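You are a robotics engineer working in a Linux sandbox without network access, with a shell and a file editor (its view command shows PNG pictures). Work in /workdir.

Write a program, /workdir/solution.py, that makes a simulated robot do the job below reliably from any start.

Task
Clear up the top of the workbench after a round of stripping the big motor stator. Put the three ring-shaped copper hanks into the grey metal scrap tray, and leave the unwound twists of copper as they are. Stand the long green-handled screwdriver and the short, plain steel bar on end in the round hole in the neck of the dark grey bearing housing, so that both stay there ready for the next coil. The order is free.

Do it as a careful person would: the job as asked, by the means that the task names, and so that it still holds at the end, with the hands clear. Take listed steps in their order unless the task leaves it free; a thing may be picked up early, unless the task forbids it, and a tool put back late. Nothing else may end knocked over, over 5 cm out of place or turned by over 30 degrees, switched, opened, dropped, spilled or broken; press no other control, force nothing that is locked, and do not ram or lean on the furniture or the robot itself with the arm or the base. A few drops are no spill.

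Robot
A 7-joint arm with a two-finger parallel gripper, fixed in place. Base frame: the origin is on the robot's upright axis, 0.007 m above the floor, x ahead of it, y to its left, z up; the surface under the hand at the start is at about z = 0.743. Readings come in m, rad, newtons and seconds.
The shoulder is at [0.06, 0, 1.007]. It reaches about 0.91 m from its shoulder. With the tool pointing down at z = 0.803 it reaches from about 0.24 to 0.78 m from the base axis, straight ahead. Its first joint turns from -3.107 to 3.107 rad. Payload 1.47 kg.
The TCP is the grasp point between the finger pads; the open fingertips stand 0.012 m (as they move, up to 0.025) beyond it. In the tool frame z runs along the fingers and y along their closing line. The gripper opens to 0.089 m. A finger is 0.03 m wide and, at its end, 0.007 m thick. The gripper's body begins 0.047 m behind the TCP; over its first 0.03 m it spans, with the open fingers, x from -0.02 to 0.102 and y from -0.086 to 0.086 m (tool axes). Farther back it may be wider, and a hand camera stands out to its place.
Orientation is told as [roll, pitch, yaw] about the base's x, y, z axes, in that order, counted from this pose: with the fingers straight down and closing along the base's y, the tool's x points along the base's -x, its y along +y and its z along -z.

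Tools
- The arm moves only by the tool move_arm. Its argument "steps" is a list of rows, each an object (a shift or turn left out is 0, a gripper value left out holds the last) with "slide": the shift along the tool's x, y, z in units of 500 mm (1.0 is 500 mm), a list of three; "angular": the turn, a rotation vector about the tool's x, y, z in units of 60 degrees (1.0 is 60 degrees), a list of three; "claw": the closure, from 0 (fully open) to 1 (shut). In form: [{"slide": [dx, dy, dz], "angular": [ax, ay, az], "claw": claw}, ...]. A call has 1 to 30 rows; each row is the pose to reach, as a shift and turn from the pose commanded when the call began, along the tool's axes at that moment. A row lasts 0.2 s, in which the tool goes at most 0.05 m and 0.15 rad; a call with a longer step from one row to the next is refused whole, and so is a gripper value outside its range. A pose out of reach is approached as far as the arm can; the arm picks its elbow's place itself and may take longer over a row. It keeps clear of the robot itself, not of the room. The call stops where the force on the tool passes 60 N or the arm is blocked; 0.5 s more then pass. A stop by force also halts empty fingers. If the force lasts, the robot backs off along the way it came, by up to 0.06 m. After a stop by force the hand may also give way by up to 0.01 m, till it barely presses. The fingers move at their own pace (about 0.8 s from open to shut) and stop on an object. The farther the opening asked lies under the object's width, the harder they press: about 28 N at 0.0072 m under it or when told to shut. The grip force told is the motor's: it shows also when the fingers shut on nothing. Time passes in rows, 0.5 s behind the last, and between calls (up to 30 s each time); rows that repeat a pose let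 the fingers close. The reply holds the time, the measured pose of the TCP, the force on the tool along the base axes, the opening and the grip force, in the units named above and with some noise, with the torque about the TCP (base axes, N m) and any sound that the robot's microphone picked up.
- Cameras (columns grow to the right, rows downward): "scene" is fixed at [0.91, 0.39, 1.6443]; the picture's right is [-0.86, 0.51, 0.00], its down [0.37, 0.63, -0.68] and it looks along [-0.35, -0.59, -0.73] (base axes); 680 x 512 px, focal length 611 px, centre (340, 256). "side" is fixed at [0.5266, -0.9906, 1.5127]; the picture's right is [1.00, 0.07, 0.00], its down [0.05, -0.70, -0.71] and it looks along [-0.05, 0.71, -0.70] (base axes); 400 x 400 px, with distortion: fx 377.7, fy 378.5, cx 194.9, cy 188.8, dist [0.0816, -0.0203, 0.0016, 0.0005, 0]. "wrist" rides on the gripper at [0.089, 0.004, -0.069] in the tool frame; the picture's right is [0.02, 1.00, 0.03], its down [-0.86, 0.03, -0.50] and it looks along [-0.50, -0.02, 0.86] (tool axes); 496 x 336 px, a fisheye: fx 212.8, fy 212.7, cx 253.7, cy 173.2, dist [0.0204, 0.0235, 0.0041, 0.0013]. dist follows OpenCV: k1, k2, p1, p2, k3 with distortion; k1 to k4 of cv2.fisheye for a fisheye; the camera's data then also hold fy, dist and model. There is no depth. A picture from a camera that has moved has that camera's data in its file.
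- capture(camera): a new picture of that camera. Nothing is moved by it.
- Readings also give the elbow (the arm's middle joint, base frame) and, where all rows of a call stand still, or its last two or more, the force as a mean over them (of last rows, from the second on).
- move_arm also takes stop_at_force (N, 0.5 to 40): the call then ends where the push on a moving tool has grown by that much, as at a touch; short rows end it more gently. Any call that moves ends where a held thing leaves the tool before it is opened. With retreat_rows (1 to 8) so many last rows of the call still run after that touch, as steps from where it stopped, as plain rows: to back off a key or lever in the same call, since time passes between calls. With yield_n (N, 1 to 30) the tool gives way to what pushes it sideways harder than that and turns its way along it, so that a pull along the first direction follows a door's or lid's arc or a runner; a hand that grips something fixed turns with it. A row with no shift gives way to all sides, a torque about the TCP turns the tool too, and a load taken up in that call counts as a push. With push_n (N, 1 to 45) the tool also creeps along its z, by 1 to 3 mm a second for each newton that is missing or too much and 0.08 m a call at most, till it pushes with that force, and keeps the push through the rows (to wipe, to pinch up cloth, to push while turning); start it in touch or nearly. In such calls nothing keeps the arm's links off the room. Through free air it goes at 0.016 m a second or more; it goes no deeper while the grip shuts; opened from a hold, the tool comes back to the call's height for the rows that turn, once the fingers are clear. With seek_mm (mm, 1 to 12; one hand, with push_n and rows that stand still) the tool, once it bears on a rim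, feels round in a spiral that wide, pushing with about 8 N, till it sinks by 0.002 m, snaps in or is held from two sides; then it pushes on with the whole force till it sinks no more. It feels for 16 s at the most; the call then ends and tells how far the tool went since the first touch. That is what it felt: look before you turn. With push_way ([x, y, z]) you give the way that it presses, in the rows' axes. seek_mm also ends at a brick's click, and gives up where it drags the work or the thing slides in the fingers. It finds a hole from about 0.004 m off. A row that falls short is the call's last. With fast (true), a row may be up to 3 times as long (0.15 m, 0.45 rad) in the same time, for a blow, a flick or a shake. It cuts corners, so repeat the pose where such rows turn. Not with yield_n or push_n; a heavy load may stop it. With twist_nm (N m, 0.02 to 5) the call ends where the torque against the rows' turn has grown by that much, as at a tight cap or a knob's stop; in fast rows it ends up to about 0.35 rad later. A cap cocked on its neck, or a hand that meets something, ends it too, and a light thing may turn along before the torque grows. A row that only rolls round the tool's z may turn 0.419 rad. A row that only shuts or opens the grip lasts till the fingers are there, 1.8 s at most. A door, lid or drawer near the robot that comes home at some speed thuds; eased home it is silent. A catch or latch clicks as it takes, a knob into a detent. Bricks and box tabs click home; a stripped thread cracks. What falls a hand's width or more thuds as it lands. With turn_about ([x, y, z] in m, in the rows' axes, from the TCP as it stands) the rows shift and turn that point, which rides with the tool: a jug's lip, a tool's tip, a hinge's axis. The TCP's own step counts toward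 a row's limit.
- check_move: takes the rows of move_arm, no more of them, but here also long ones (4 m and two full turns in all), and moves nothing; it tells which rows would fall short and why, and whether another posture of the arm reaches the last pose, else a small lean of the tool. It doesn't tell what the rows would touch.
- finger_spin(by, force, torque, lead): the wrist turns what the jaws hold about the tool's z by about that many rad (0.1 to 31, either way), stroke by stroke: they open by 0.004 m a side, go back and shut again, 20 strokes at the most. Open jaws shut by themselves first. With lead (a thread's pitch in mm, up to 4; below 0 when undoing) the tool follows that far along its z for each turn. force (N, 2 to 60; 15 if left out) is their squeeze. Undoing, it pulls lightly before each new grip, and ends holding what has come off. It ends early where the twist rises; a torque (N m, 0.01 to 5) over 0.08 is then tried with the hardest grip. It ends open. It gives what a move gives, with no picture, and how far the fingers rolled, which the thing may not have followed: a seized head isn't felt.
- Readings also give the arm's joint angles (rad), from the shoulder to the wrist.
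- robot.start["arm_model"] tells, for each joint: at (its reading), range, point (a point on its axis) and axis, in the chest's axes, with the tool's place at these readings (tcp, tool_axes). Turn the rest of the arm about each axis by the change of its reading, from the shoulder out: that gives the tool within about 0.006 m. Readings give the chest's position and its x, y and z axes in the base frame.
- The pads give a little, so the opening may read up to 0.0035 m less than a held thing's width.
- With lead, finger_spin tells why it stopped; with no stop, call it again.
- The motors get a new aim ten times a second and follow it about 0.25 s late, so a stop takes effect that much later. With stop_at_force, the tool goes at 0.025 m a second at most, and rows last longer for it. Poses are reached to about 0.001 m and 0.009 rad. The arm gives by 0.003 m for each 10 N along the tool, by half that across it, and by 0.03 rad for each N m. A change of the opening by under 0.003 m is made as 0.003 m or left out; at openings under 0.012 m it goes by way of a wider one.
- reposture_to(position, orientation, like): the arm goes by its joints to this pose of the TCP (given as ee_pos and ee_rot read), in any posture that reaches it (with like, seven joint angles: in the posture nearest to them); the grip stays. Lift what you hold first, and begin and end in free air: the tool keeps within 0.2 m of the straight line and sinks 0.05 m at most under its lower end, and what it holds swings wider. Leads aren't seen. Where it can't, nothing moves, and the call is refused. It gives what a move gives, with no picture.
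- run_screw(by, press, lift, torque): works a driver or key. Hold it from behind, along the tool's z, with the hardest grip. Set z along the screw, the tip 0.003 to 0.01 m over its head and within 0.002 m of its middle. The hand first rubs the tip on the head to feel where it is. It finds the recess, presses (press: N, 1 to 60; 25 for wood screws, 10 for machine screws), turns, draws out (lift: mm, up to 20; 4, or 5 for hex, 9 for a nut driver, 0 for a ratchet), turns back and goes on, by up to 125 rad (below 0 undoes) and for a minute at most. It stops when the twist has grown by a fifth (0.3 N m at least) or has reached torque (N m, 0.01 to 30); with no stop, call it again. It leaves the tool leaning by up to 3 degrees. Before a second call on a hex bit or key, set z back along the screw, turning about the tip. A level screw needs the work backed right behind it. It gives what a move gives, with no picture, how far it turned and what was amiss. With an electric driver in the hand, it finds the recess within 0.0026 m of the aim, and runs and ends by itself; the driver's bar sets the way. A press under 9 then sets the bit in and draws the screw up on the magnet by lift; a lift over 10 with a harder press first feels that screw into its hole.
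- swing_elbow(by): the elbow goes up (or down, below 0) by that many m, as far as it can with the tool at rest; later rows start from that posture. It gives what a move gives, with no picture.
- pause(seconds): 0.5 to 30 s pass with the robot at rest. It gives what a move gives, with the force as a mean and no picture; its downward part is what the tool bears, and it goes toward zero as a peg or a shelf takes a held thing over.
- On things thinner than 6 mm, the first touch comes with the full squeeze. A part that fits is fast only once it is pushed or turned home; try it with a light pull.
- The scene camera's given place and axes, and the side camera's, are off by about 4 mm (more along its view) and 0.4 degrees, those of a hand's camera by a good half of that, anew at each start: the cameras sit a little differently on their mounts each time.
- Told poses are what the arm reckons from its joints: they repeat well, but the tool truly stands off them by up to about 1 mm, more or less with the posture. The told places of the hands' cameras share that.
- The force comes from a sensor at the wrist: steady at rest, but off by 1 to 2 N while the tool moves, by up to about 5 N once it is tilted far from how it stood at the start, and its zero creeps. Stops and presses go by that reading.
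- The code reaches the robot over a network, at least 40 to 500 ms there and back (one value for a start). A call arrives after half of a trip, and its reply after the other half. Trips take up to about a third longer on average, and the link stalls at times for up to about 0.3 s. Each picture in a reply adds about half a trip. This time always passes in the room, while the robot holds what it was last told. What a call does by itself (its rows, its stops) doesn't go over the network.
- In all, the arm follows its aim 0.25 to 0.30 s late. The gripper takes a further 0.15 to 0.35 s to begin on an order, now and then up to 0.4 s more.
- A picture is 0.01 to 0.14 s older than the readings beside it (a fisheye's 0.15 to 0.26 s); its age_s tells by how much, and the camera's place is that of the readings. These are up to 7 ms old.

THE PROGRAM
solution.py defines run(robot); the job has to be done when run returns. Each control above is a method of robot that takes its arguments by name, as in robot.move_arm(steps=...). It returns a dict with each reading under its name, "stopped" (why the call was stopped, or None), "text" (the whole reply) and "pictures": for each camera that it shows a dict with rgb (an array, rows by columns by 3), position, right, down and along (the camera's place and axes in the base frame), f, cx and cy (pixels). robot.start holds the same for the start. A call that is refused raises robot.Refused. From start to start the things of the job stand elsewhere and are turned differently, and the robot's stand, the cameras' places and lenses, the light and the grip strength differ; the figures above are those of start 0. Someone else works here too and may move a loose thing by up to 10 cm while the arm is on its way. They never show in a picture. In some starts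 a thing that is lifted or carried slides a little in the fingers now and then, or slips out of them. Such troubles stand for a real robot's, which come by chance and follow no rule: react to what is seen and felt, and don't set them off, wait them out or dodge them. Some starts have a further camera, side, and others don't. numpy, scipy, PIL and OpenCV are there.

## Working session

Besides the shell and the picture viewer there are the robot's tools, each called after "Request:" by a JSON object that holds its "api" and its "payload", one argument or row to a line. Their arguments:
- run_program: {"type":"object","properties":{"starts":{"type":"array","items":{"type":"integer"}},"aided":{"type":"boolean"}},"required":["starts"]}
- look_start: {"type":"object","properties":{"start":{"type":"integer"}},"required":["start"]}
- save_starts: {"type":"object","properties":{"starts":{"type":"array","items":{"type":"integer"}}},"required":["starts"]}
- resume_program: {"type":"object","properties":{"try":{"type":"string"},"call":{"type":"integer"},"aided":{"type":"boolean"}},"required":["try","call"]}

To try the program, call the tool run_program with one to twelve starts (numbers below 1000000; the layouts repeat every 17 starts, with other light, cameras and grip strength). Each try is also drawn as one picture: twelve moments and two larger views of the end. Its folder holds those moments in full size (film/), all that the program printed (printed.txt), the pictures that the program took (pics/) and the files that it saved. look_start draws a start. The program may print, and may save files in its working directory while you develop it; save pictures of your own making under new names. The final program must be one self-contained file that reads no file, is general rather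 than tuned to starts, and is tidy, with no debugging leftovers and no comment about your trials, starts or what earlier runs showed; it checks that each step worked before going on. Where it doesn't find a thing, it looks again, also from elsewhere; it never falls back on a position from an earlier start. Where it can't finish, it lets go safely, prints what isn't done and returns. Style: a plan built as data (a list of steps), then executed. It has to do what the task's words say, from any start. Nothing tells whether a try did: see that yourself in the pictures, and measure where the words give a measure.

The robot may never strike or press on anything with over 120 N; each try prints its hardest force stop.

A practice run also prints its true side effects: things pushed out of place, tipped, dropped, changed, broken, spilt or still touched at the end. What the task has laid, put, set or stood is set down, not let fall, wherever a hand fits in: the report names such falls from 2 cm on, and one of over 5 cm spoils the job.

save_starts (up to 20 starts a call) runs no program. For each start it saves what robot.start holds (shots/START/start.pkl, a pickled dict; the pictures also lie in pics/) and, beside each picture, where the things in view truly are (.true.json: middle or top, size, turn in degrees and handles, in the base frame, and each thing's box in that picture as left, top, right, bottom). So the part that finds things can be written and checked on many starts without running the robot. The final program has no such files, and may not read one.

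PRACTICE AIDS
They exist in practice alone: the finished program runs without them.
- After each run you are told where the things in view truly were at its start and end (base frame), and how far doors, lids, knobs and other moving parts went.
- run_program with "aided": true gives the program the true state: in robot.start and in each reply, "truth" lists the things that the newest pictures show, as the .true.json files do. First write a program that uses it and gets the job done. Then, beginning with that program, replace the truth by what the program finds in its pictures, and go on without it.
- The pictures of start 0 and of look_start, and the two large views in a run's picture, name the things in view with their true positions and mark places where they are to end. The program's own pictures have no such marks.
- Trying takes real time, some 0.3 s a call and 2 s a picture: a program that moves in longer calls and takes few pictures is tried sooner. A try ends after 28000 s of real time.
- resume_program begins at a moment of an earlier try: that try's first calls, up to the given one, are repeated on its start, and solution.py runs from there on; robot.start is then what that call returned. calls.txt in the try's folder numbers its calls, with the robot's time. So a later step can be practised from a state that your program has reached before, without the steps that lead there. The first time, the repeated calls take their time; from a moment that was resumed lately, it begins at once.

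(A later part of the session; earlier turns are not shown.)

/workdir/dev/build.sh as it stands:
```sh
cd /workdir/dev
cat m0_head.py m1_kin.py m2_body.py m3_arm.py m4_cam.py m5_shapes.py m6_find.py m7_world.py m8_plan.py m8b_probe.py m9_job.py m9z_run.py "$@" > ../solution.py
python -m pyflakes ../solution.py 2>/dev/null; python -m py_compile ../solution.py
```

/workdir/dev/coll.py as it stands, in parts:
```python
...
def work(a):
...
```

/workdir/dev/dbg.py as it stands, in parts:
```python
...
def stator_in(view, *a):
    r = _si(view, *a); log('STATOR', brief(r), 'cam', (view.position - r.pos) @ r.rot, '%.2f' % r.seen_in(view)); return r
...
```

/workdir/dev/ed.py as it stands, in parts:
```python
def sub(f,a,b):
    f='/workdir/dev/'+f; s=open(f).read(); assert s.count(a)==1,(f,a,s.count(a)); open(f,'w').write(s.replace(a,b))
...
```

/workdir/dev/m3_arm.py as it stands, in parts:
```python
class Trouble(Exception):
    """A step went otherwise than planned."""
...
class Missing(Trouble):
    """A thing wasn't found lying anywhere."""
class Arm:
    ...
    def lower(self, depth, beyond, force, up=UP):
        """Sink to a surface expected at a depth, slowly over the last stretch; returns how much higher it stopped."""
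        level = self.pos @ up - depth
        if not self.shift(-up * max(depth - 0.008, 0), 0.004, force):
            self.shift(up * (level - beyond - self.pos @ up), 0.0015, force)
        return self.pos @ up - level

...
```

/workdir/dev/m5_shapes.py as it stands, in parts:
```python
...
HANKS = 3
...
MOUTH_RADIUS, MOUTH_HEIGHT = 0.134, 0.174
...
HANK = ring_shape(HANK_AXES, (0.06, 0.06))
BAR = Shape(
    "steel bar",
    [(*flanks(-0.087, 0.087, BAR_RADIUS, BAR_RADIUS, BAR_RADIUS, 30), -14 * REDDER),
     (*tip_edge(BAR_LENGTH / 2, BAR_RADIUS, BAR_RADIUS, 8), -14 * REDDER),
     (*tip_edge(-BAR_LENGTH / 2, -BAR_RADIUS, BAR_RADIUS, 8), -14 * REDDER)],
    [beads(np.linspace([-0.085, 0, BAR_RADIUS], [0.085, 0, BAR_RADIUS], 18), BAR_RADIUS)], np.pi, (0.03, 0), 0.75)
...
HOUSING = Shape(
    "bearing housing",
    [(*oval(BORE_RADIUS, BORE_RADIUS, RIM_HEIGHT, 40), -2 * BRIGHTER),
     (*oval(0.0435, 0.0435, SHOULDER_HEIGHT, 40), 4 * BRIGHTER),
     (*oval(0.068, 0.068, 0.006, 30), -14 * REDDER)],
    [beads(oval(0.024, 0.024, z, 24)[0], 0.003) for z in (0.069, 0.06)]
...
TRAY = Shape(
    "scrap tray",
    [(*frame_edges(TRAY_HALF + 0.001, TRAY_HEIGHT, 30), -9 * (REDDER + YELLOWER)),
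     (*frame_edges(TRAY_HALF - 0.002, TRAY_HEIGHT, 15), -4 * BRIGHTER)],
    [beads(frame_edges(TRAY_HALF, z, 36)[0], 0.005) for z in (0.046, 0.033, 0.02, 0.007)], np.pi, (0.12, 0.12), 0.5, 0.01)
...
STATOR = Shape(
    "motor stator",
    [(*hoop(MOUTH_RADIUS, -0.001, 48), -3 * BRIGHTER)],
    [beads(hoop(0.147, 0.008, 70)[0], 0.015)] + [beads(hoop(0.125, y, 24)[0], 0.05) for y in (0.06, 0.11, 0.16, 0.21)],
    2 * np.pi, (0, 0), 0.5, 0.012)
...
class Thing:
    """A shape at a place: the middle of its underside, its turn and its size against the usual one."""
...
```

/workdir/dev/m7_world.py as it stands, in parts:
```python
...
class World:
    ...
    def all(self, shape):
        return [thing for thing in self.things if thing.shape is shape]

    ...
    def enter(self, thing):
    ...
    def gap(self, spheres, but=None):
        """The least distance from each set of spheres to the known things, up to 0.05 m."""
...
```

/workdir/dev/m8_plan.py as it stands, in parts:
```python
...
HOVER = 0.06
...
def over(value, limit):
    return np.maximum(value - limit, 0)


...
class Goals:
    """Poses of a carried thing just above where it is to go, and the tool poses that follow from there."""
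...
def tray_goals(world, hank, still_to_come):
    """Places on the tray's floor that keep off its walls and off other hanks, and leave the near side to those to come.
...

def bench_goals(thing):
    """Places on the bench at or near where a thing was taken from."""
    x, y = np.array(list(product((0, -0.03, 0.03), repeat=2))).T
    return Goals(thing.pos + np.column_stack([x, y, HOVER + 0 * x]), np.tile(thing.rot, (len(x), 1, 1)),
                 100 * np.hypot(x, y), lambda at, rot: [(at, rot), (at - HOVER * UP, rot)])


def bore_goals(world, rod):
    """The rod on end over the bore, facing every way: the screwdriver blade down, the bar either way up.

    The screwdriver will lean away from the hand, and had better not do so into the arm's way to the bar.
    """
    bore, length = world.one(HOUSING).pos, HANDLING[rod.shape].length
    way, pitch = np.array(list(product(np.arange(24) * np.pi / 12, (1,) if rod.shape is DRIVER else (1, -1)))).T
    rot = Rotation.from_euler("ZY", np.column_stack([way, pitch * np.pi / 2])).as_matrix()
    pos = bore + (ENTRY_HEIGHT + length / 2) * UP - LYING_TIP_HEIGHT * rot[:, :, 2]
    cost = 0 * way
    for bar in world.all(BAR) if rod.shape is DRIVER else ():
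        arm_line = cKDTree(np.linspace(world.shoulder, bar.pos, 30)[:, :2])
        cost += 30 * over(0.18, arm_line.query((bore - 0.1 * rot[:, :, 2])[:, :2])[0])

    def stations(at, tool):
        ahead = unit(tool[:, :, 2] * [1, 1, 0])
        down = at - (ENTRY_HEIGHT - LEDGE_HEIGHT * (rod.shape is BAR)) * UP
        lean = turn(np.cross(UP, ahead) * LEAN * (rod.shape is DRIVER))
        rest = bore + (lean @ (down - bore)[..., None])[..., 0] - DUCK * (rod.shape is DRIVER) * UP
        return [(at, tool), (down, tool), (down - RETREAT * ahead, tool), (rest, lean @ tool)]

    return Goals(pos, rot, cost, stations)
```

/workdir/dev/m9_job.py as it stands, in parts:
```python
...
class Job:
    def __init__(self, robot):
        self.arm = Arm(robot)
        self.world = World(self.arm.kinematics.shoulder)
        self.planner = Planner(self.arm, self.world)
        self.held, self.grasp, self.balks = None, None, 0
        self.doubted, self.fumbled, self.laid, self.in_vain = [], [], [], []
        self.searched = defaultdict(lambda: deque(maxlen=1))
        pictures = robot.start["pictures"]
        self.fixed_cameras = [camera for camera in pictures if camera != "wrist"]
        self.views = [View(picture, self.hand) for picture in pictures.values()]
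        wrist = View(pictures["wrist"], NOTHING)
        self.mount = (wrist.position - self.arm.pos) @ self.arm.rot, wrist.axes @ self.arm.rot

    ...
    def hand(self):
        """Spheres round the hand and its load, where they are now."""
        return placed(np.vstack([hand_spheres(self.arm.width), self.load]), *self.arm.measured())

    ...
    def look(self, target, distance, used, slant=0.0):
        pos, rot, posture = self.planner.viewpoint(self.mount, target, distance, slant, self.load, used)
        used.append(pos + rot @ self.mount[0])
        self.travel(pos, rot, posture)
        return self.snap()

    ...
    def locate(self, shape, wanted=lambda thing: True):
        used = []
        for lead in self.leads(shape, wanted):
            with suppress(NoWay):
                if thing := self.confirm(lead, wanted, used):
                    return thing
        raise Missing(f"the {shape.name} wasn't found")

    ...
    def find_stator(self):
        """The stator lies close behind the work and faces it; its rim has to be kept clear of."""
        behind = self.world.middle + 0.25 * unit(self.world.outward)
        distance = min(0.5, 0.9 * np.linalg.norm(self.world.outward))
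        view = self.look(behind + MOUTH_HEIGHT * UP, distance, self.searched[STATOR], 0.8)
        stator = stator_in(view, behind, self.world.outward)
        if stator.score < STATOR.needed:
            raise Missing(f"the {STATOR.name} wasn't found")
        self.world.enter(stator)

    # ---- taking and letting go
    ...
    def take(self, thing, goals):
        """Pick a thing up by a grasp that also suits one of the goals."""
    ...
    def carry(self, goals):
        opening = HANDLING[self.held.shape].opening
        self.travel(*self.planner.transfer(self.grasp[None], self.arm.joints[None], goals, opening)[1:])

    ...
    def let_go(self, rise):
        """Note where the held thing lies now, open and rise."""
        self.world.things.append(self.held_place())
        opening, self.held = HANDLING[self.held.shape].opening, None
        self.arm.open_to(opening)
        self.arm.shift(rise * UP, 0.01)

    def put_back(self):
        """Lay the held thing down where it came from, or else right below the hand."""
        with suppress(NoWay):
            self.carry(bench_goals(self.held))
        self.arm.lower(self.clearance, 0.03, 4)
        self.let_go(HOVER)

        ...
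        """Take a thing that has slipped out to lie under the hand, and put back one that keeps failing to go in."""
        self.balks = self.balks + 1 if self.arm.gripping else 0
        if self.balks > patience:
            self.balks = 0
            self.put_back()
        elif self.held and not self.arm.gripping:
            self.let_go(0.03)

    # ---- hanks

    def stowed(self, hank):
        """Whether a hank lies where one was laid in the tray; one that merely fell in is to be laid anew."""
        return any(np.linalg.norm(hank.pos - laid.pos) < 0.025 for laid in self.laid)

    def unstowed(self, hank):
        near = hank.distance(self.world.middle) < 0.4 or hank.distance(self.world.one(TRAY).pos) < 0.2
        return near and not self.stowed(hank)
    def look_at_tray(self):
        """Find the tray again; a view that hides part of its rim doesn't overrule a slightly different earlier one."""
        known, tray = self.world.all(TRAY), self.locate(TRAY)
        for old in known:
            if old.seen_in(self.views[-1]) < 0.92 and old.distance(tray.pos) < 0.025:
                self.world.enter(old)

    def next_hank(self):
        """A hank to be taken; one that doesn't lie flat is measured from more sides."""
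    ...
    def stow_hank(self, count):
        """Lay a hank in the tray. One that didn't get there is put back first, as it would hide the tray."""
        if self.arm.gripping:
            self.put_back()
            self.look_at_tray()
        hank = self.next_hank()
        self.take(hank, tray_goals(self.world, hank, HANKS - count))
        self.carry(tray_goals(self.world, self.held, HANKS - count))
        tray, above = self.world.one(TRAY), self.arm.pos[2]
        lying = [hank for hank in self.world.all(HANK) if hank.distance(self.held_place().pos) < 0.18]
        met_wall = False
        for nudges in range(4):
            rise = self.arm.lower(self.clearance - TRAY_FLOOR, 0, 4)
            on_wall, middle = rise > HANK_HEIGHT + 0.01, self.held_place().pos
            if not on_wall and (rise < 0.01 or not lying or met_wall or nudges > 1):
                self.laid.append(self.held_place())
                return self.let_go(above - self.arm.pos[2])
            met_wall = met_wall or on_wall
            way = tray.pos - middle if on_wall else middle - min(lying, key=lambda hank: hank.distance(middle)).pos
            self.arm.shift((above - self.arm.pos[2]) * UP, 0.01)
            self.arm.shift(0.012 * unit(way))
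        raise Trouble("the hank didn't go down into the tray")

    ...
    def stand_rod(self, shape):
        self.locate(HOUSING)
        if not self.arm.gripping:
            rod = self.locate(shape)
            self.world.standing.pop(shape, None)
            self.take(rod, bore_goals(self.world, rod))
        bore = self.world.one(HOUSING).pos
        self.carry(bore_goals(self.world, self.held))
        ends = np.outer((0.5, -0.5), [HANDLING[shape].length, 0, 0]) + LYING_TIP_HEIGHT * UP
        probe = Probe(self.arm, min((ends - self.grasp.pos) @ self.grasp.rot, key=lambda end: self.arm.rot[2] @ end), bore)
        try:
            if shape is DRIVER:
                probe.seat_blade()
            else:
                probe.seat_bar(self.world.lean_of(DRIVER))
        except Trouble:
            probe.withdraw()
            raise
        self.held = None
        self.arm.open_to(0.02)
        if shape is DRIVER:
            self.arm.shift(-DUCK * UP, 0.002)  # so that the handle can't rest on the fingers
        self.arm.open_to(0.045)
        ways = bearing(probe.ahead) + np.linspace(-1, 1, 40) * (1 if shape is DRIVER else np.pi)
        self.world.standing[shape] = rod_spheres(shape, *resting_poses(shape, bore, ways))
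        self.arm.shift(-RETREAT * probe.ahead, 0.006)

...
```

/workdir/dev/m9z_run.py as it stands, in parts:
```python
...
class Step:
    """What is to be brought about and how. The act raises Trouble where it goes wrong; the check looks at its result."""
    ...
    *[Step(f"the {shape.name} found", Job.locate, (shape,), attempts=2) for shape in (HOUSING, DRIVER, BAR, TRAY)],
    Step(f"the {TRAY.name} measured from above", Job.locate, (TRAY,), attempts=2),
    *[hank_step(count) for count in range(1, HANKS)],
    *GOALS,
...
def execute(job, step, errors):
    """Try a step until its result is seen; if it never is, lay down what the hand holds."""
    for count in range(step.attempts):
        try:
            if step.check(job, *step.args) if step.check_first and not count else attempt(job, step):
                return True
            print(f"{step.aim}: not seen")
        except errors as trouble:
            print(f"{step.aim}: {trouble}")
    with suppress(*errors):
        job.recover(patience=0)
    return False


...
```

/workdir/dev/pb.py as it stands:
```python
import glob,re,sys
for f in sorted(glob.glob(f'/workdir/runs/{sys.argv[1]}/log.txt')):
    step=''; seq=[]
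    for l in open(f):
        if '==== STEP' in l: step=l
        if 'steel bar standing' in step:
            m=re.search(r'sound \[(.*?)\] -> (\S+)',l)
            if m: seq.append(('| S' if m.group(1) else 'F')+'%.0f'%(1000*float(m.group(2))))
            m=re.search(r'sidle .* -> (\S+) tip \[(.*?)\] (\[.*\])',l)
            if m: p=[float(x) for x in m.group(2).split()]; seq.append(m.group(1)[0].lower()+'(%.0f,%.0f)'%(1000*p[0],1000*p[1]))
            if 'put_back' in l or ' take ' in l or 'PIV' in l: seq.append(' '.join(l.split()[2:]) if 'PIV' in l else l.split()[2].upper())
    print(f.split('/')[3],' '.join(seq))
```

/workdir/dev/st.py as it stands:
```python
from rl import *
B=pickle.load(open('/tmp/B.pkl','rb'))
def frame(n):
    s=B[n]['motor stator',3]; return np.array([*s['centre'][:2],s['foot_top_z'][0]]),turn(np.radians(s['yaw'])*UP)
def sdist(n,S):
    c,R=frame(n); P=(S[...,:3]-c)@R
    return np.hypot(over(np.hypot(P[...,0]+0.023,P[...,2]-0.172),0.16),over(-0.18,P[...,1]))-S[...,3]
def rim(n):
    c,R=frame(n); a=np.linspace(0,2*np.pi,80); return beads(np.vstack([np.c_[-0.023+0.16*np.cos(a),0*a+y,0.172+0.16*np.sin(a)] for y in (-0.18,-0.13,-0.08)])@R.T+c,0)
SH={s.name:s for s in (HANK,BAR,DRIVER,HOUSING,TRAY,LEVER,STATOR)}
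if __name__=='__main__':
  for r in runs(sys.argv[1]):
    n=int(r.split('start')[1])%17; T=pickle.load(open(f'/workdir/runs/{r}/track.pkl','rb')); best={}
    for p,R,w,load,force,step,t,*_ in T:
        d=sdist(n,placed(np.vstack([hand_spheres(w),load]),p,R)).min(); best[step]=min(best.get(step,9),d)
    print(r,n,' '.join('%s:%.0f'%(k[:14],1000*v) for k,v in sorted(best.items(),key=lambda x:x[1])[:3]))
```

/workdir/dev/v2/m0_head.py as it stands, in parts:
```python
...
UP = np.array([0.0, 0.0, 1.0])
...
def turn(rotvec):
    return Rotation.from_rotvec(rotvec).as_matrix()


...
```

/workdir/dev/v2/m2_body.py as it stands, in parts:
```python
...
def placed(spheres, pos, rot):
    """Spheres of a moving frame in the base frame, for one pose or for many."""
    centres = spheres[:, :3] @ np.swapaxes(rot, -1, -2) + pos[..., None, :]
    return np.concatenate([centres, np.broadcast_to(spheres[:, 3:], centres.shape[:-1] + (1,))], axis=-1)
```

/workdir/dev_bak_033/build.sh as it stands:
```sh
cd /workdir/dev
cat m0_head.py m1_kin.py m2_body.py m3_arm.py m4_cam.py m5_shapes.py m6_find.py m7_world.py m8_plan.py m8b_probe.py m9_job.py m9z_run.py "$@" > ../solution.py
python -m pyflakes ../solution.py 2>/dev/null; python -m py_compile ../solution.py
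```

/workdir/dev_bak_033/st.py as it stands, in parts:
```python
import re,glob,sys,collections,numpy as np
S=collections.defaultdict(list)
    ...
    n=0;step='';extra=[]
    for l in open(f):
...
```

```bash
cd /workdir/dev; python - <<'E'
from ed import *
s=open('m9_job.py').read()
i=s.index('    def put_back(self):'); j=s.index('    # ---- hanks')
s=s[:i]+'''    def lay_down(self):
        """Lower the held thing and let go once it is borne; a rod that has swivelled in the fingers is pressed flat."""
        above = self.arm.pos[2]
        if self.arm.lower(self.clearance, 0.02, 4 if self.held.shape is HANK else 12) < -0.019:
            self.arm.shift((above - self.arm.pos[2]) * UP)
            raise Trouble(f"nothing bears the {self.held.shape.name} here")
        self.let_go(HOVER)

    def recover(self, anywhere=False):
        """Put back what the fingers still hold, to be gripped anew; what has slipped out should lie under the hand."""
        if self.arm.gripping:
            with suppress(Trouble if anywhere else ()):
                self.carry(bench_goals(self.world, self.held))
            self.fumbled.append(self.arm.pos - HOVER * UP)
            self.lay_down()
        elif self.held:
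            self.let_go(0.03)

'''+s[j:]
open('m9_job.py','w').write(s)
sub('m9_job.py','self.held, self.grasp, self.balks = None, None, 0','self.held, self.grasp, self.tray_in_doubt = None, None, True')
sub('m9_job.py','''        """Lay a hank in the tray. One that didn't get there is put back first, as it would hide the tray."""
        if self.arm.gripping:
            self.put_back()
            self.look_at_tray()
        hank = self.next_hank()
        self.take(hank, tray_goals(self.world, hank, HANKS - count))
''','''        """Lay a hank in the tray, moving aside where it comes down on a wall or on another hank."""
        if self.tray_in_doubt:
            self.look_at_tray()
        hank = self.next_hank()
        self.take(hank, tray_goals(self.world, hank, HANKS - count))
        self.tray_in_doubt = True
''')
sub('m9_job.py','''        known, tray = self.world.all(TRAY), self.locate(TRAY)
''','''        known, tray = self.world.all(TRAY), self.locate(TRAY)
        self.tray_in_doubt = False
''')
sub('m9_job.py','''        self.locate(HOUSING)
        if not self.arm.gripping:
            rod = self.locate(shape)
            self.world.standing.pop(shape, None)
            self.take(rod, bore_goals(self.world, rod))
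''','''        self.locate(HOUSING)
        rod = self.locate(shape)
        self.world.standing.pop(shape, None)
        self.take(rod, bore_goals(self.world, rod))
''')
sub('m9_job.py','''        distance = min(0.5, 0.9 * np.linalg.norm(self.world.outward))
        view = self.look(behind + MOUTH_HEIGHT * UP, distance, self.searched[STATOR], 0.8)
        stator = stator_in(view, behind, self.world.outward)
        if stator.score < STATOR.needed:
            raise Missing(f"the {STATOR.name} wasn't found")
        self.world.enter(stator)
''','''        view = self.look(behind + MOUTH_HEIGHT * UP, 0.5, self.searched[STATOR], 0.8)
        stator = max(stator_in(view, behind, self.world.outward), *self.world.all(STATOR) or [Thing(STATOR, behind, 0)],
                     key=lambda thing: thing.score)
        if stator.score > 0.6 * STATOR.needed:
            self.world.enter(stator)
        if stator.score < STATOR.needed:
            raise Missing(f"the {STATOR.name} wasn't seen clearly")
''')
sub('m9_job.py','''        stator = max(stator_in(view, behind, self.world.outward), *self.world.all(STATOR) or [Thing(STATOR, behind, 0)],
                     key=lambda thing: thing.score)
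''','''        stator = max([stator_in(view, behind, self.world.outward), *self.world.all(STATOR)], key=lambda seen: seen.score)
''')
s=open('m8_plan.py').read()
i=s.index('def bench_goals'); j=s.index('def bore_goals')
s=s[:i]+'''def bench_goals(world, thing):
    """Free places on the bench, from where a thing was taken to the middle of the work."""
    share, x, y, yaw = np.array(list(product((0, 0.5, 1), (0, -0.03, 0.03), (0, -0.03, 0.03), (0, -0.4, 0.4)))).T
    shift = np.outer(share, world.middle - thing.pos) + np.column_stack([x, y, 0 * x])
    pos, rot = thing.pos + shift, turn(np.outer(yaw, UP)) @ thing.rot
    cost = 40 * np.linalg.norm(shift, axis=1) + 5 * np.abs(yaw) + 400 * over(0.004, world.gap(placed(thing.body, pos, rot)))
    return Goals(pos + HOVER * UP, rot, cost, lambda at, rot: [(at, rot), (at - HOVER * UP, rot)])


'''+s[j:]
open('m8_plan.py','w').write(s)
sub('m9z_run.py','job.recover(patience=0)','job.recover(anywhere=True)')
sub('m9z_run.py','''    Step(f"the {TRAY.name} measured from above", Job.locate, (TRAY,), attempts=2),
''','''    Step(f"the {TRAY.name} measured from above", Job.locate, (TRAY,), attempts=2),
''')
sub('m9_job.py','None, None, True','None, None, False')
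sub('dbg.py',"'put_back'","'lay_down'")
sub('pb.py',"'put_back'","'lay_down'")
E
cat > piv.py <<'E'

_take2 = Job.take
def _tk(self, thing, goals):
    _take2(self, thing, goals)
    if thing.shape is not HANK and not G.get(thing.shape):
        G[thing.shape] = a = RND.uniform(0.02, 0.055) * RND.choice([-1, -1, 1])
        g = self.grasp; c = np.array([g.pos[0] + 0.018 * g.rot[0, 2], 0, 0.005]); a = a / (0.09 + abs(c[0]) if thing.shape is BAR else 0.15)
        R = turn(np.array([0, a * (np.sign(c[0]) or 1), 0]))
        self.grasp = replace(g, pos=c + R @ (g.pos - c), rot=R @ g.rot); print('PIVOT', thing.shape.name, round(G[thing.shape], 3), round(a, 2), c[0].round(3))
Job.take = _tk
E
sh build.sh dbg.py piv.py
```

```text
(no output)
```

Request:
{"api": "run_program", "payload": {
  "starts": [1047,1027,1051,1049],
  "aided": true
}}

```text
start 1047: the program ran to its end; ended at 513 s after 232 calls; force stops 0; side effects: none; picture: runs/075_start1047/film.png
truly, at the start (base frame, m): tied copper hank middle [0.712, 0.296, 0.756], turned 14.0 degrees; copper scrap tray top [0.689, 0.541, 0.748], turned -91.0 degrees; tied copper hank middle [0.68, 0.159, 0.756], turned -78.0 degrees; tied copper hank middle [0.783, 0.083, 0.756], turned -77.0 degrees; flat screwdriver middle [0.813, -0.048, 0.757], turned 67.0 degrees; bearing housing bore top [0.674, -0.04, 0.761], turned -92.0 degrees; steel bar middle [0.824, 0.184, 0.751], turned -13.0 degrees
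truly, at the end (base frame, m): tied copper hank middle [0.627, 0.565, 0.759], turned 56.0 degrees; copper scrap tray top [0.689, 0.541, 0.748], turned -91.0 degrees; tied copper hank middle [0.626, 0.457, 0.759], turned 57.0 degrees; tied copper hank middle [0.746, 0.432, 0.759], turned -153.0 degrees; flat screwdriver middle [0.675, -0.089, 0.896], turned 93.0 degrees; steel bar middle [0.687, -0.032, 0.851], turned -139.0 degrees; bearing housing middle [0.674, -0.04, 0.781], turned -91.0 degrees; press lever middle [0.668, -0.279, 0.924], turned to -0.0 degrees (shut 0.0, open 100.0); half drawn copper coil middle [0.972, 0.125, 0.781]; pulled copper coil middle [0.868, 0.29, 0.754]; rubber sealing ring middle [0.79, -0.196, 0.747], turned -91.0 degrees; bolt and nut middle [0.721, -0.238, 0.763], turned 60.0 degrees; 21 mm shim ring middle [0.888, -0.167, 0.747], turned -48.0 degrees; bolt and nut middle [0.759, -0.247, 0.753], turned -113.0 degrees
truly, parts that move: press lever turns from 0 (shut) to 100 (open) degrees: -0 at the start, -0 to -0 on the way, -0 at the end; press ram slides from 0 (shut) to 38 (open) mm: -0 at the start, -0 to -0 on the way, -0 at the end
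PIVOT screwdriver 0.047 0.31 0.017
the screwdriver standing in the housing: no free pose is in reach
PIVOT steel bar -0.037 -0.31 0.03
the steel bar standing in the housing: the bore's wall wasn't felt
All done.
t=513 pics=39 cpu=22 top=0.7454

start 1027: the program ran to its end; ended at 490 s after 218 calls; force stops 0; side effects: none; picture: runs/075_start1027/film.png
truly, at the start (base frame, m): tied copper hank middle [0.24, 0.411, 0.763], turned 174.0 degrees; copper scrap tray top [0.276, 0.658, 0.755], turned -84.0 degrees; tied copper hank middle [0.259, 0.269, 0.763], turned -82.0 degrees; tied copper hank middle [0.391, 0.228, 0.763], turned -93.0 degrees; flat screwdriver middle [0.421, 0.093, 0.765], turned 70.0 degrees; bearing housing bore top [0.285, 0.094, 0.768], turned -103.0 degrees; steel bar middle [0.404, 0.315, 0.758], turned -6.0 degrees; half drawn copper coil middle [0.558, 0.275, 0.789]; bearing housing middle [0.285, 0.094, 0.789], turned -103.0 degrees; pulled copper coil middle [0.434, 0.426, 0.762]; burnt copper coil middle [0.694, 0.428, 0.999]; burnt copper coil middle [0.716, 0.384, 0.95]; burnt copper coil middle [0.646, 0.488, 1.012]; 21 mm shim ring middle [0.506, -0.002, 0.754], turned -123.0 degrees; motor stator middle [0.673, 0.454, 0.962], turned -55.0 degrees; burnt copper coil middle [0.611, 0.528, 0.976]
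truly, at the end (base frame, m): tied copper hank middle [0.323, 0.641, 0.766], turned 156.0 degrees; copper scrap tray top [0.276, 0.658, 0.755], turned -84.0 degrees; tied copper hank middle [0.226, 0.723, 0.766], turned 35.0 degrees; tied copper hank middle [0.24, 0.561, 0.766], turned -174.0 degrees; flat screwdriver middle [0.306, 0.051, 0.904], turned 118.0 degrees; bearing housing bore top [0.285, 0.094, 0.768], turned -103.0 degrees; steel bar middle [0.27, 0.099, 0.859], turned -18.0 degrees; pulled copper coil middle [0.434, 0.426, 0.762]; bearing housing middle [0.285, 0.094, 0.789], turned -103.0 degrees; burnt copper coil middle [0.611, 0.528, 0.976]; half drawn copper coil middle [0.558, 0.275, 0.789]; burnt copper coil middle [0.646, 0.488, 1.012]; burnt copper coil middle [0.597, 0.556, 0.914]; copper scrap tray middle [0.276, 0.658, 0.779], turned -84.0 degrees; burnt copper coil middle [0.597, 0.547, 0.876]; motor stator middle [0.673, 0.454, 0.962], turned -55.0 degrees
truly, parts that move: press lever turns from 0 (shut) to 100 (open) degrees: -0 at the start, -0 to -0 on the way, -0 at the end; press ram slides from 0 (shut) to 38 (open) mm: -0 at the start, -0 to -0 on the way, -0 at the end
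PIVOT screwdriver -0.034 -0.23 0.007
PIVOT steel bar -0.043 -0.32 0.045
the steel bar standing in the housing: no free pose is in reach
All done.
t=490 pics=38 cpu=22 top=0.7530

start 1051: the program ran to its end; ended at 527 s after 240 calls; force stops 0; side effects: none; picture: runs/075_start1051/film.png
truly, at the start (base frame, m): tied copper hank middle [0.152, 0.596, 0.768], turned 43.0 degrees; copper scrap tray top [-0.02, 0.776, 0.76], turned -41.0 degrees; tied copper hank middle [0.226, 0.482, 0.768], turned -28.0 degrees; tied copper hank middle [0.356, 0.522, 0.768], turned -47.0 degrees; flat screwdriver middle [0.477, 0.468, 0.769], turned 114.0 degrees; steel bar middle [0.309, 0.614, 0.762], turned 37.0 degrees; bearing housing middle [0.379, 0.372, 0.793], turned -32.0 degrees; pulled copper coil middle [0.255, 0.716, 0.766]; half drawn copper coil middle [0.448, 0.692, 0.793]
truly, at the end (base frame, m): tied copper hank middle [-0.083, 0.782, 0.771], turned -107.0 degrees; copper scrap tray top [-0.02, 0.776, 0.76], turned -41.0 degrees; tied copper hank middle [0.007, 0.684, 0.771], turned -39.0 degrees; tied copper hank middle [0.069, 0.764, 0.771], turned -42.0 degrees; flat screwdriver middle [0.418, 0.343, 0.908], turned 140.0 degrees; bearing housing bore top [0.379, 0.372, 0.772], turned -32.0 degrees; steel bar middle [0.365, 0.367, 0.863], turned 87.0 degrees; pulled copper coil middle [0.255, 0.716, 0.766]; bearing housing middle [0.379, 0.372, 0.793], turned -32.0 degrees; burnt copper coil middle [0.314, 0.912, 0.98]; half drawn copper coil middle [0.448, 0.692, 0.793]; copper scrap tray middle [-0.02, 0.776, 0.785], turned -41.0 degrees; burnt copper coil middle [0.366, 0.906, 1.016]; burnt copper coil middle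 [0.284, 0.923, 0.918]; burnt copper coil middle [0.29, 0.917, 0.88]; motor stator middle [0.409, 0.9, 0.966], turned -11.0 degrees
truly, parts that move: press lever turns from 0 (shut) to 100 (open) degrees: -0 at the start, -0 to -0 on the way, -0 at the end; press ram slides from 0 (shut) to 38 (open) mm: -0 at the start, -0 to -0 on the way, -0 at the end
2 of 3 hanks in the tray: the hank isn't where it was
PIVOT screwdriver -0.034 -0.22 0.007
the steel bar standing in the housing: it has left the fingers
PIVOT steel bar -0.048 -0.4 -0.03
the steel bar standing in the housing: no free pose is in reach
All done.
t=527 pics=43 cpu=24 top=0.7579

start 1049: the program ran to its end; ended at 593 s after 241 calls; force stops 0; side effects: none; picture: runs/075_start1049/film.png
truly, at the start (base frame, m): tied copper hank middle [0.612, -0.331, 0.768], turned -52.0 degrees; copper scrap tray top [0.808, -0.148, 0.758], turned -141.0 degrees; tied copper hank middle [0.471, -0.367, 0.768], turned -146.0 degrees; tied copper hank middle [0.512, -0.491, 0.768], turned -127.0 degrees; flat screwdriver middle [0.439, -0.602, 0.768], turned 17.0 degrees; bearing housing bore top [0.346, -0.502, 0.771], turned -137.0 degrees; steel bar middle [0.609, -0.468, 0.761], turned -63.0 degrees
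truly, at the end (base frame, m): tied copper hank middle [0.769, -0.25, 0.771], turned 7.0 degrees; copper scrap tray top [0.808, -0.148, 0.758], turned -141.0 degrees; tied copper hank middle [0.718, -0.154, 0.771], turned 8.0 degrees; tied copper hank middle [0.833, -0.075, 0.771], turned -85.0 degrees; flat screwdriver middle [0.305, -0.526, 0.907], turned 29.0 degrees; bearing housing bore top [0.346, -0.502, 0.771], turned -137.0 degrees; steel bar middle [0.333, -0.528, 0.854], turned -129.0 degrees; pulled copper coil middle [0.719, -0.434, 0.764]; bearing housing middle [0.346, -0.502, 0.792], turned -137.0 degrees; half drawn copper coil middle [0.659, -0.619, 0.791]; burnt copper coil middle [0.9, -0.528, 0.979]; burnt copper coil middle [0.885, -0.579, 1.015]; copper scrap tray middle [0.808, -0.148, 0.785], turned -141.0 degrees; burnt copper coil middle [0.917, -0.501, 0.917]; burnt copper coil middle [0.91, -0.506, 0.879]; motor stator middle [0.871, -0.62, 0.965], turned -112.0 degrees
truly, parts that move: press lever turns from 0 (shut) to 100 (open) degrees: -0 at the start, -0 to -0 on the way, -0 at the end; press ram slides from 0 (shut) to 38 (open) mm: -0 at the start, -0 to -0 on the way, -0 at the end
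the bench felt: the hank isn't where it was
PIVOT screwdriver -0.04 -0.26 0.007
PIVOT steel bar -0.034 -0.28 0.03
the steel bar standing in the housing: no free pose is in reach
All done.
t=593 pics=42 cpu=24 top=0.7558
```

```bash
cd /workdir/dev; python pb.py '075*'; grep -h -E "STATOR|0.0200 12" ../runs/075*/log.txt | tr -s ' ' ; python st.py '075*'
```

```text
075_start1027 TAKE LAY_DOWN TAKE | S47 t(-15,5) t(-16,4) F17
075_start1047 TAKE | S55 LAY_DOWN TAKE | S47 t(16,8) t(16,8) F19
075_start1049 TAKE LAY_DOWN TAKE | S47 t(11,-11) t(11,-10) F19
075_start1051 TAKE TAKE LAY_DOWN TAKE | S47 t(-13,-6) t(-13,-6) F11
 46.7 6.4 STATOR <motor stator [0.518 0.366 0.753] -58 [1. 1.] 0.67> cam [-0.365 -0.267 0.522] 1.00
 385.7 19.1 lower [0.0563 0.0200 12] -> 0.0006
 51.4 6.7 STATOR <motor stator [0.945 0.233 0.745] -54 [1. 1.] 0.66> cam [-0.119 -0.312 0.522] 1.00
 268.1 17.3 lower [0.0599 0.0200 12] -> 0.0010
 424.0 20.0 lower [0.0591 0.0200 12] -> -0.0010
 67.2 7.4 STATOR <motor stator [ 0.728 -0.533 0.756] -105 [1. 1.] 0.67> cam [-0.129 -0.324 0.523] 1.00
 487.8 21.3 lower [0.0598 0.0200 12] -> 0.0008
 46.9 6.1 STATOR <motor stator [0.351 0.751 0.758] -2 [1. 1.] 0.64> cam [-0.128 -0.328 0.522] 1.00
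 432.2 21.9 lower [0.0581 0.0200 12] -> 0.0037
075_start1027 7 2 of 3 hanks i:11 3 of 3 hanks i:28 the steel bar :29
075_start1047 10 the steel bar :52 2 of 3 hanks i:53 3 of 3 hanks i:76
075_start1049 12 3 of 3 hanks i:26 the steel bar :48 1 of 3 hanks i:82
075_start1051 14 the steel bar :14 3 of 3 hanks i:34 the scrap tray:70
```

```bash
cd /workdir/dev; sh build.sh; wc ../solution.py; awk 'length>125' ../solution.py; cp ../solution.py ../solution_v4.bak
```

```text
 1554  9060 76272 ../solution.py
```

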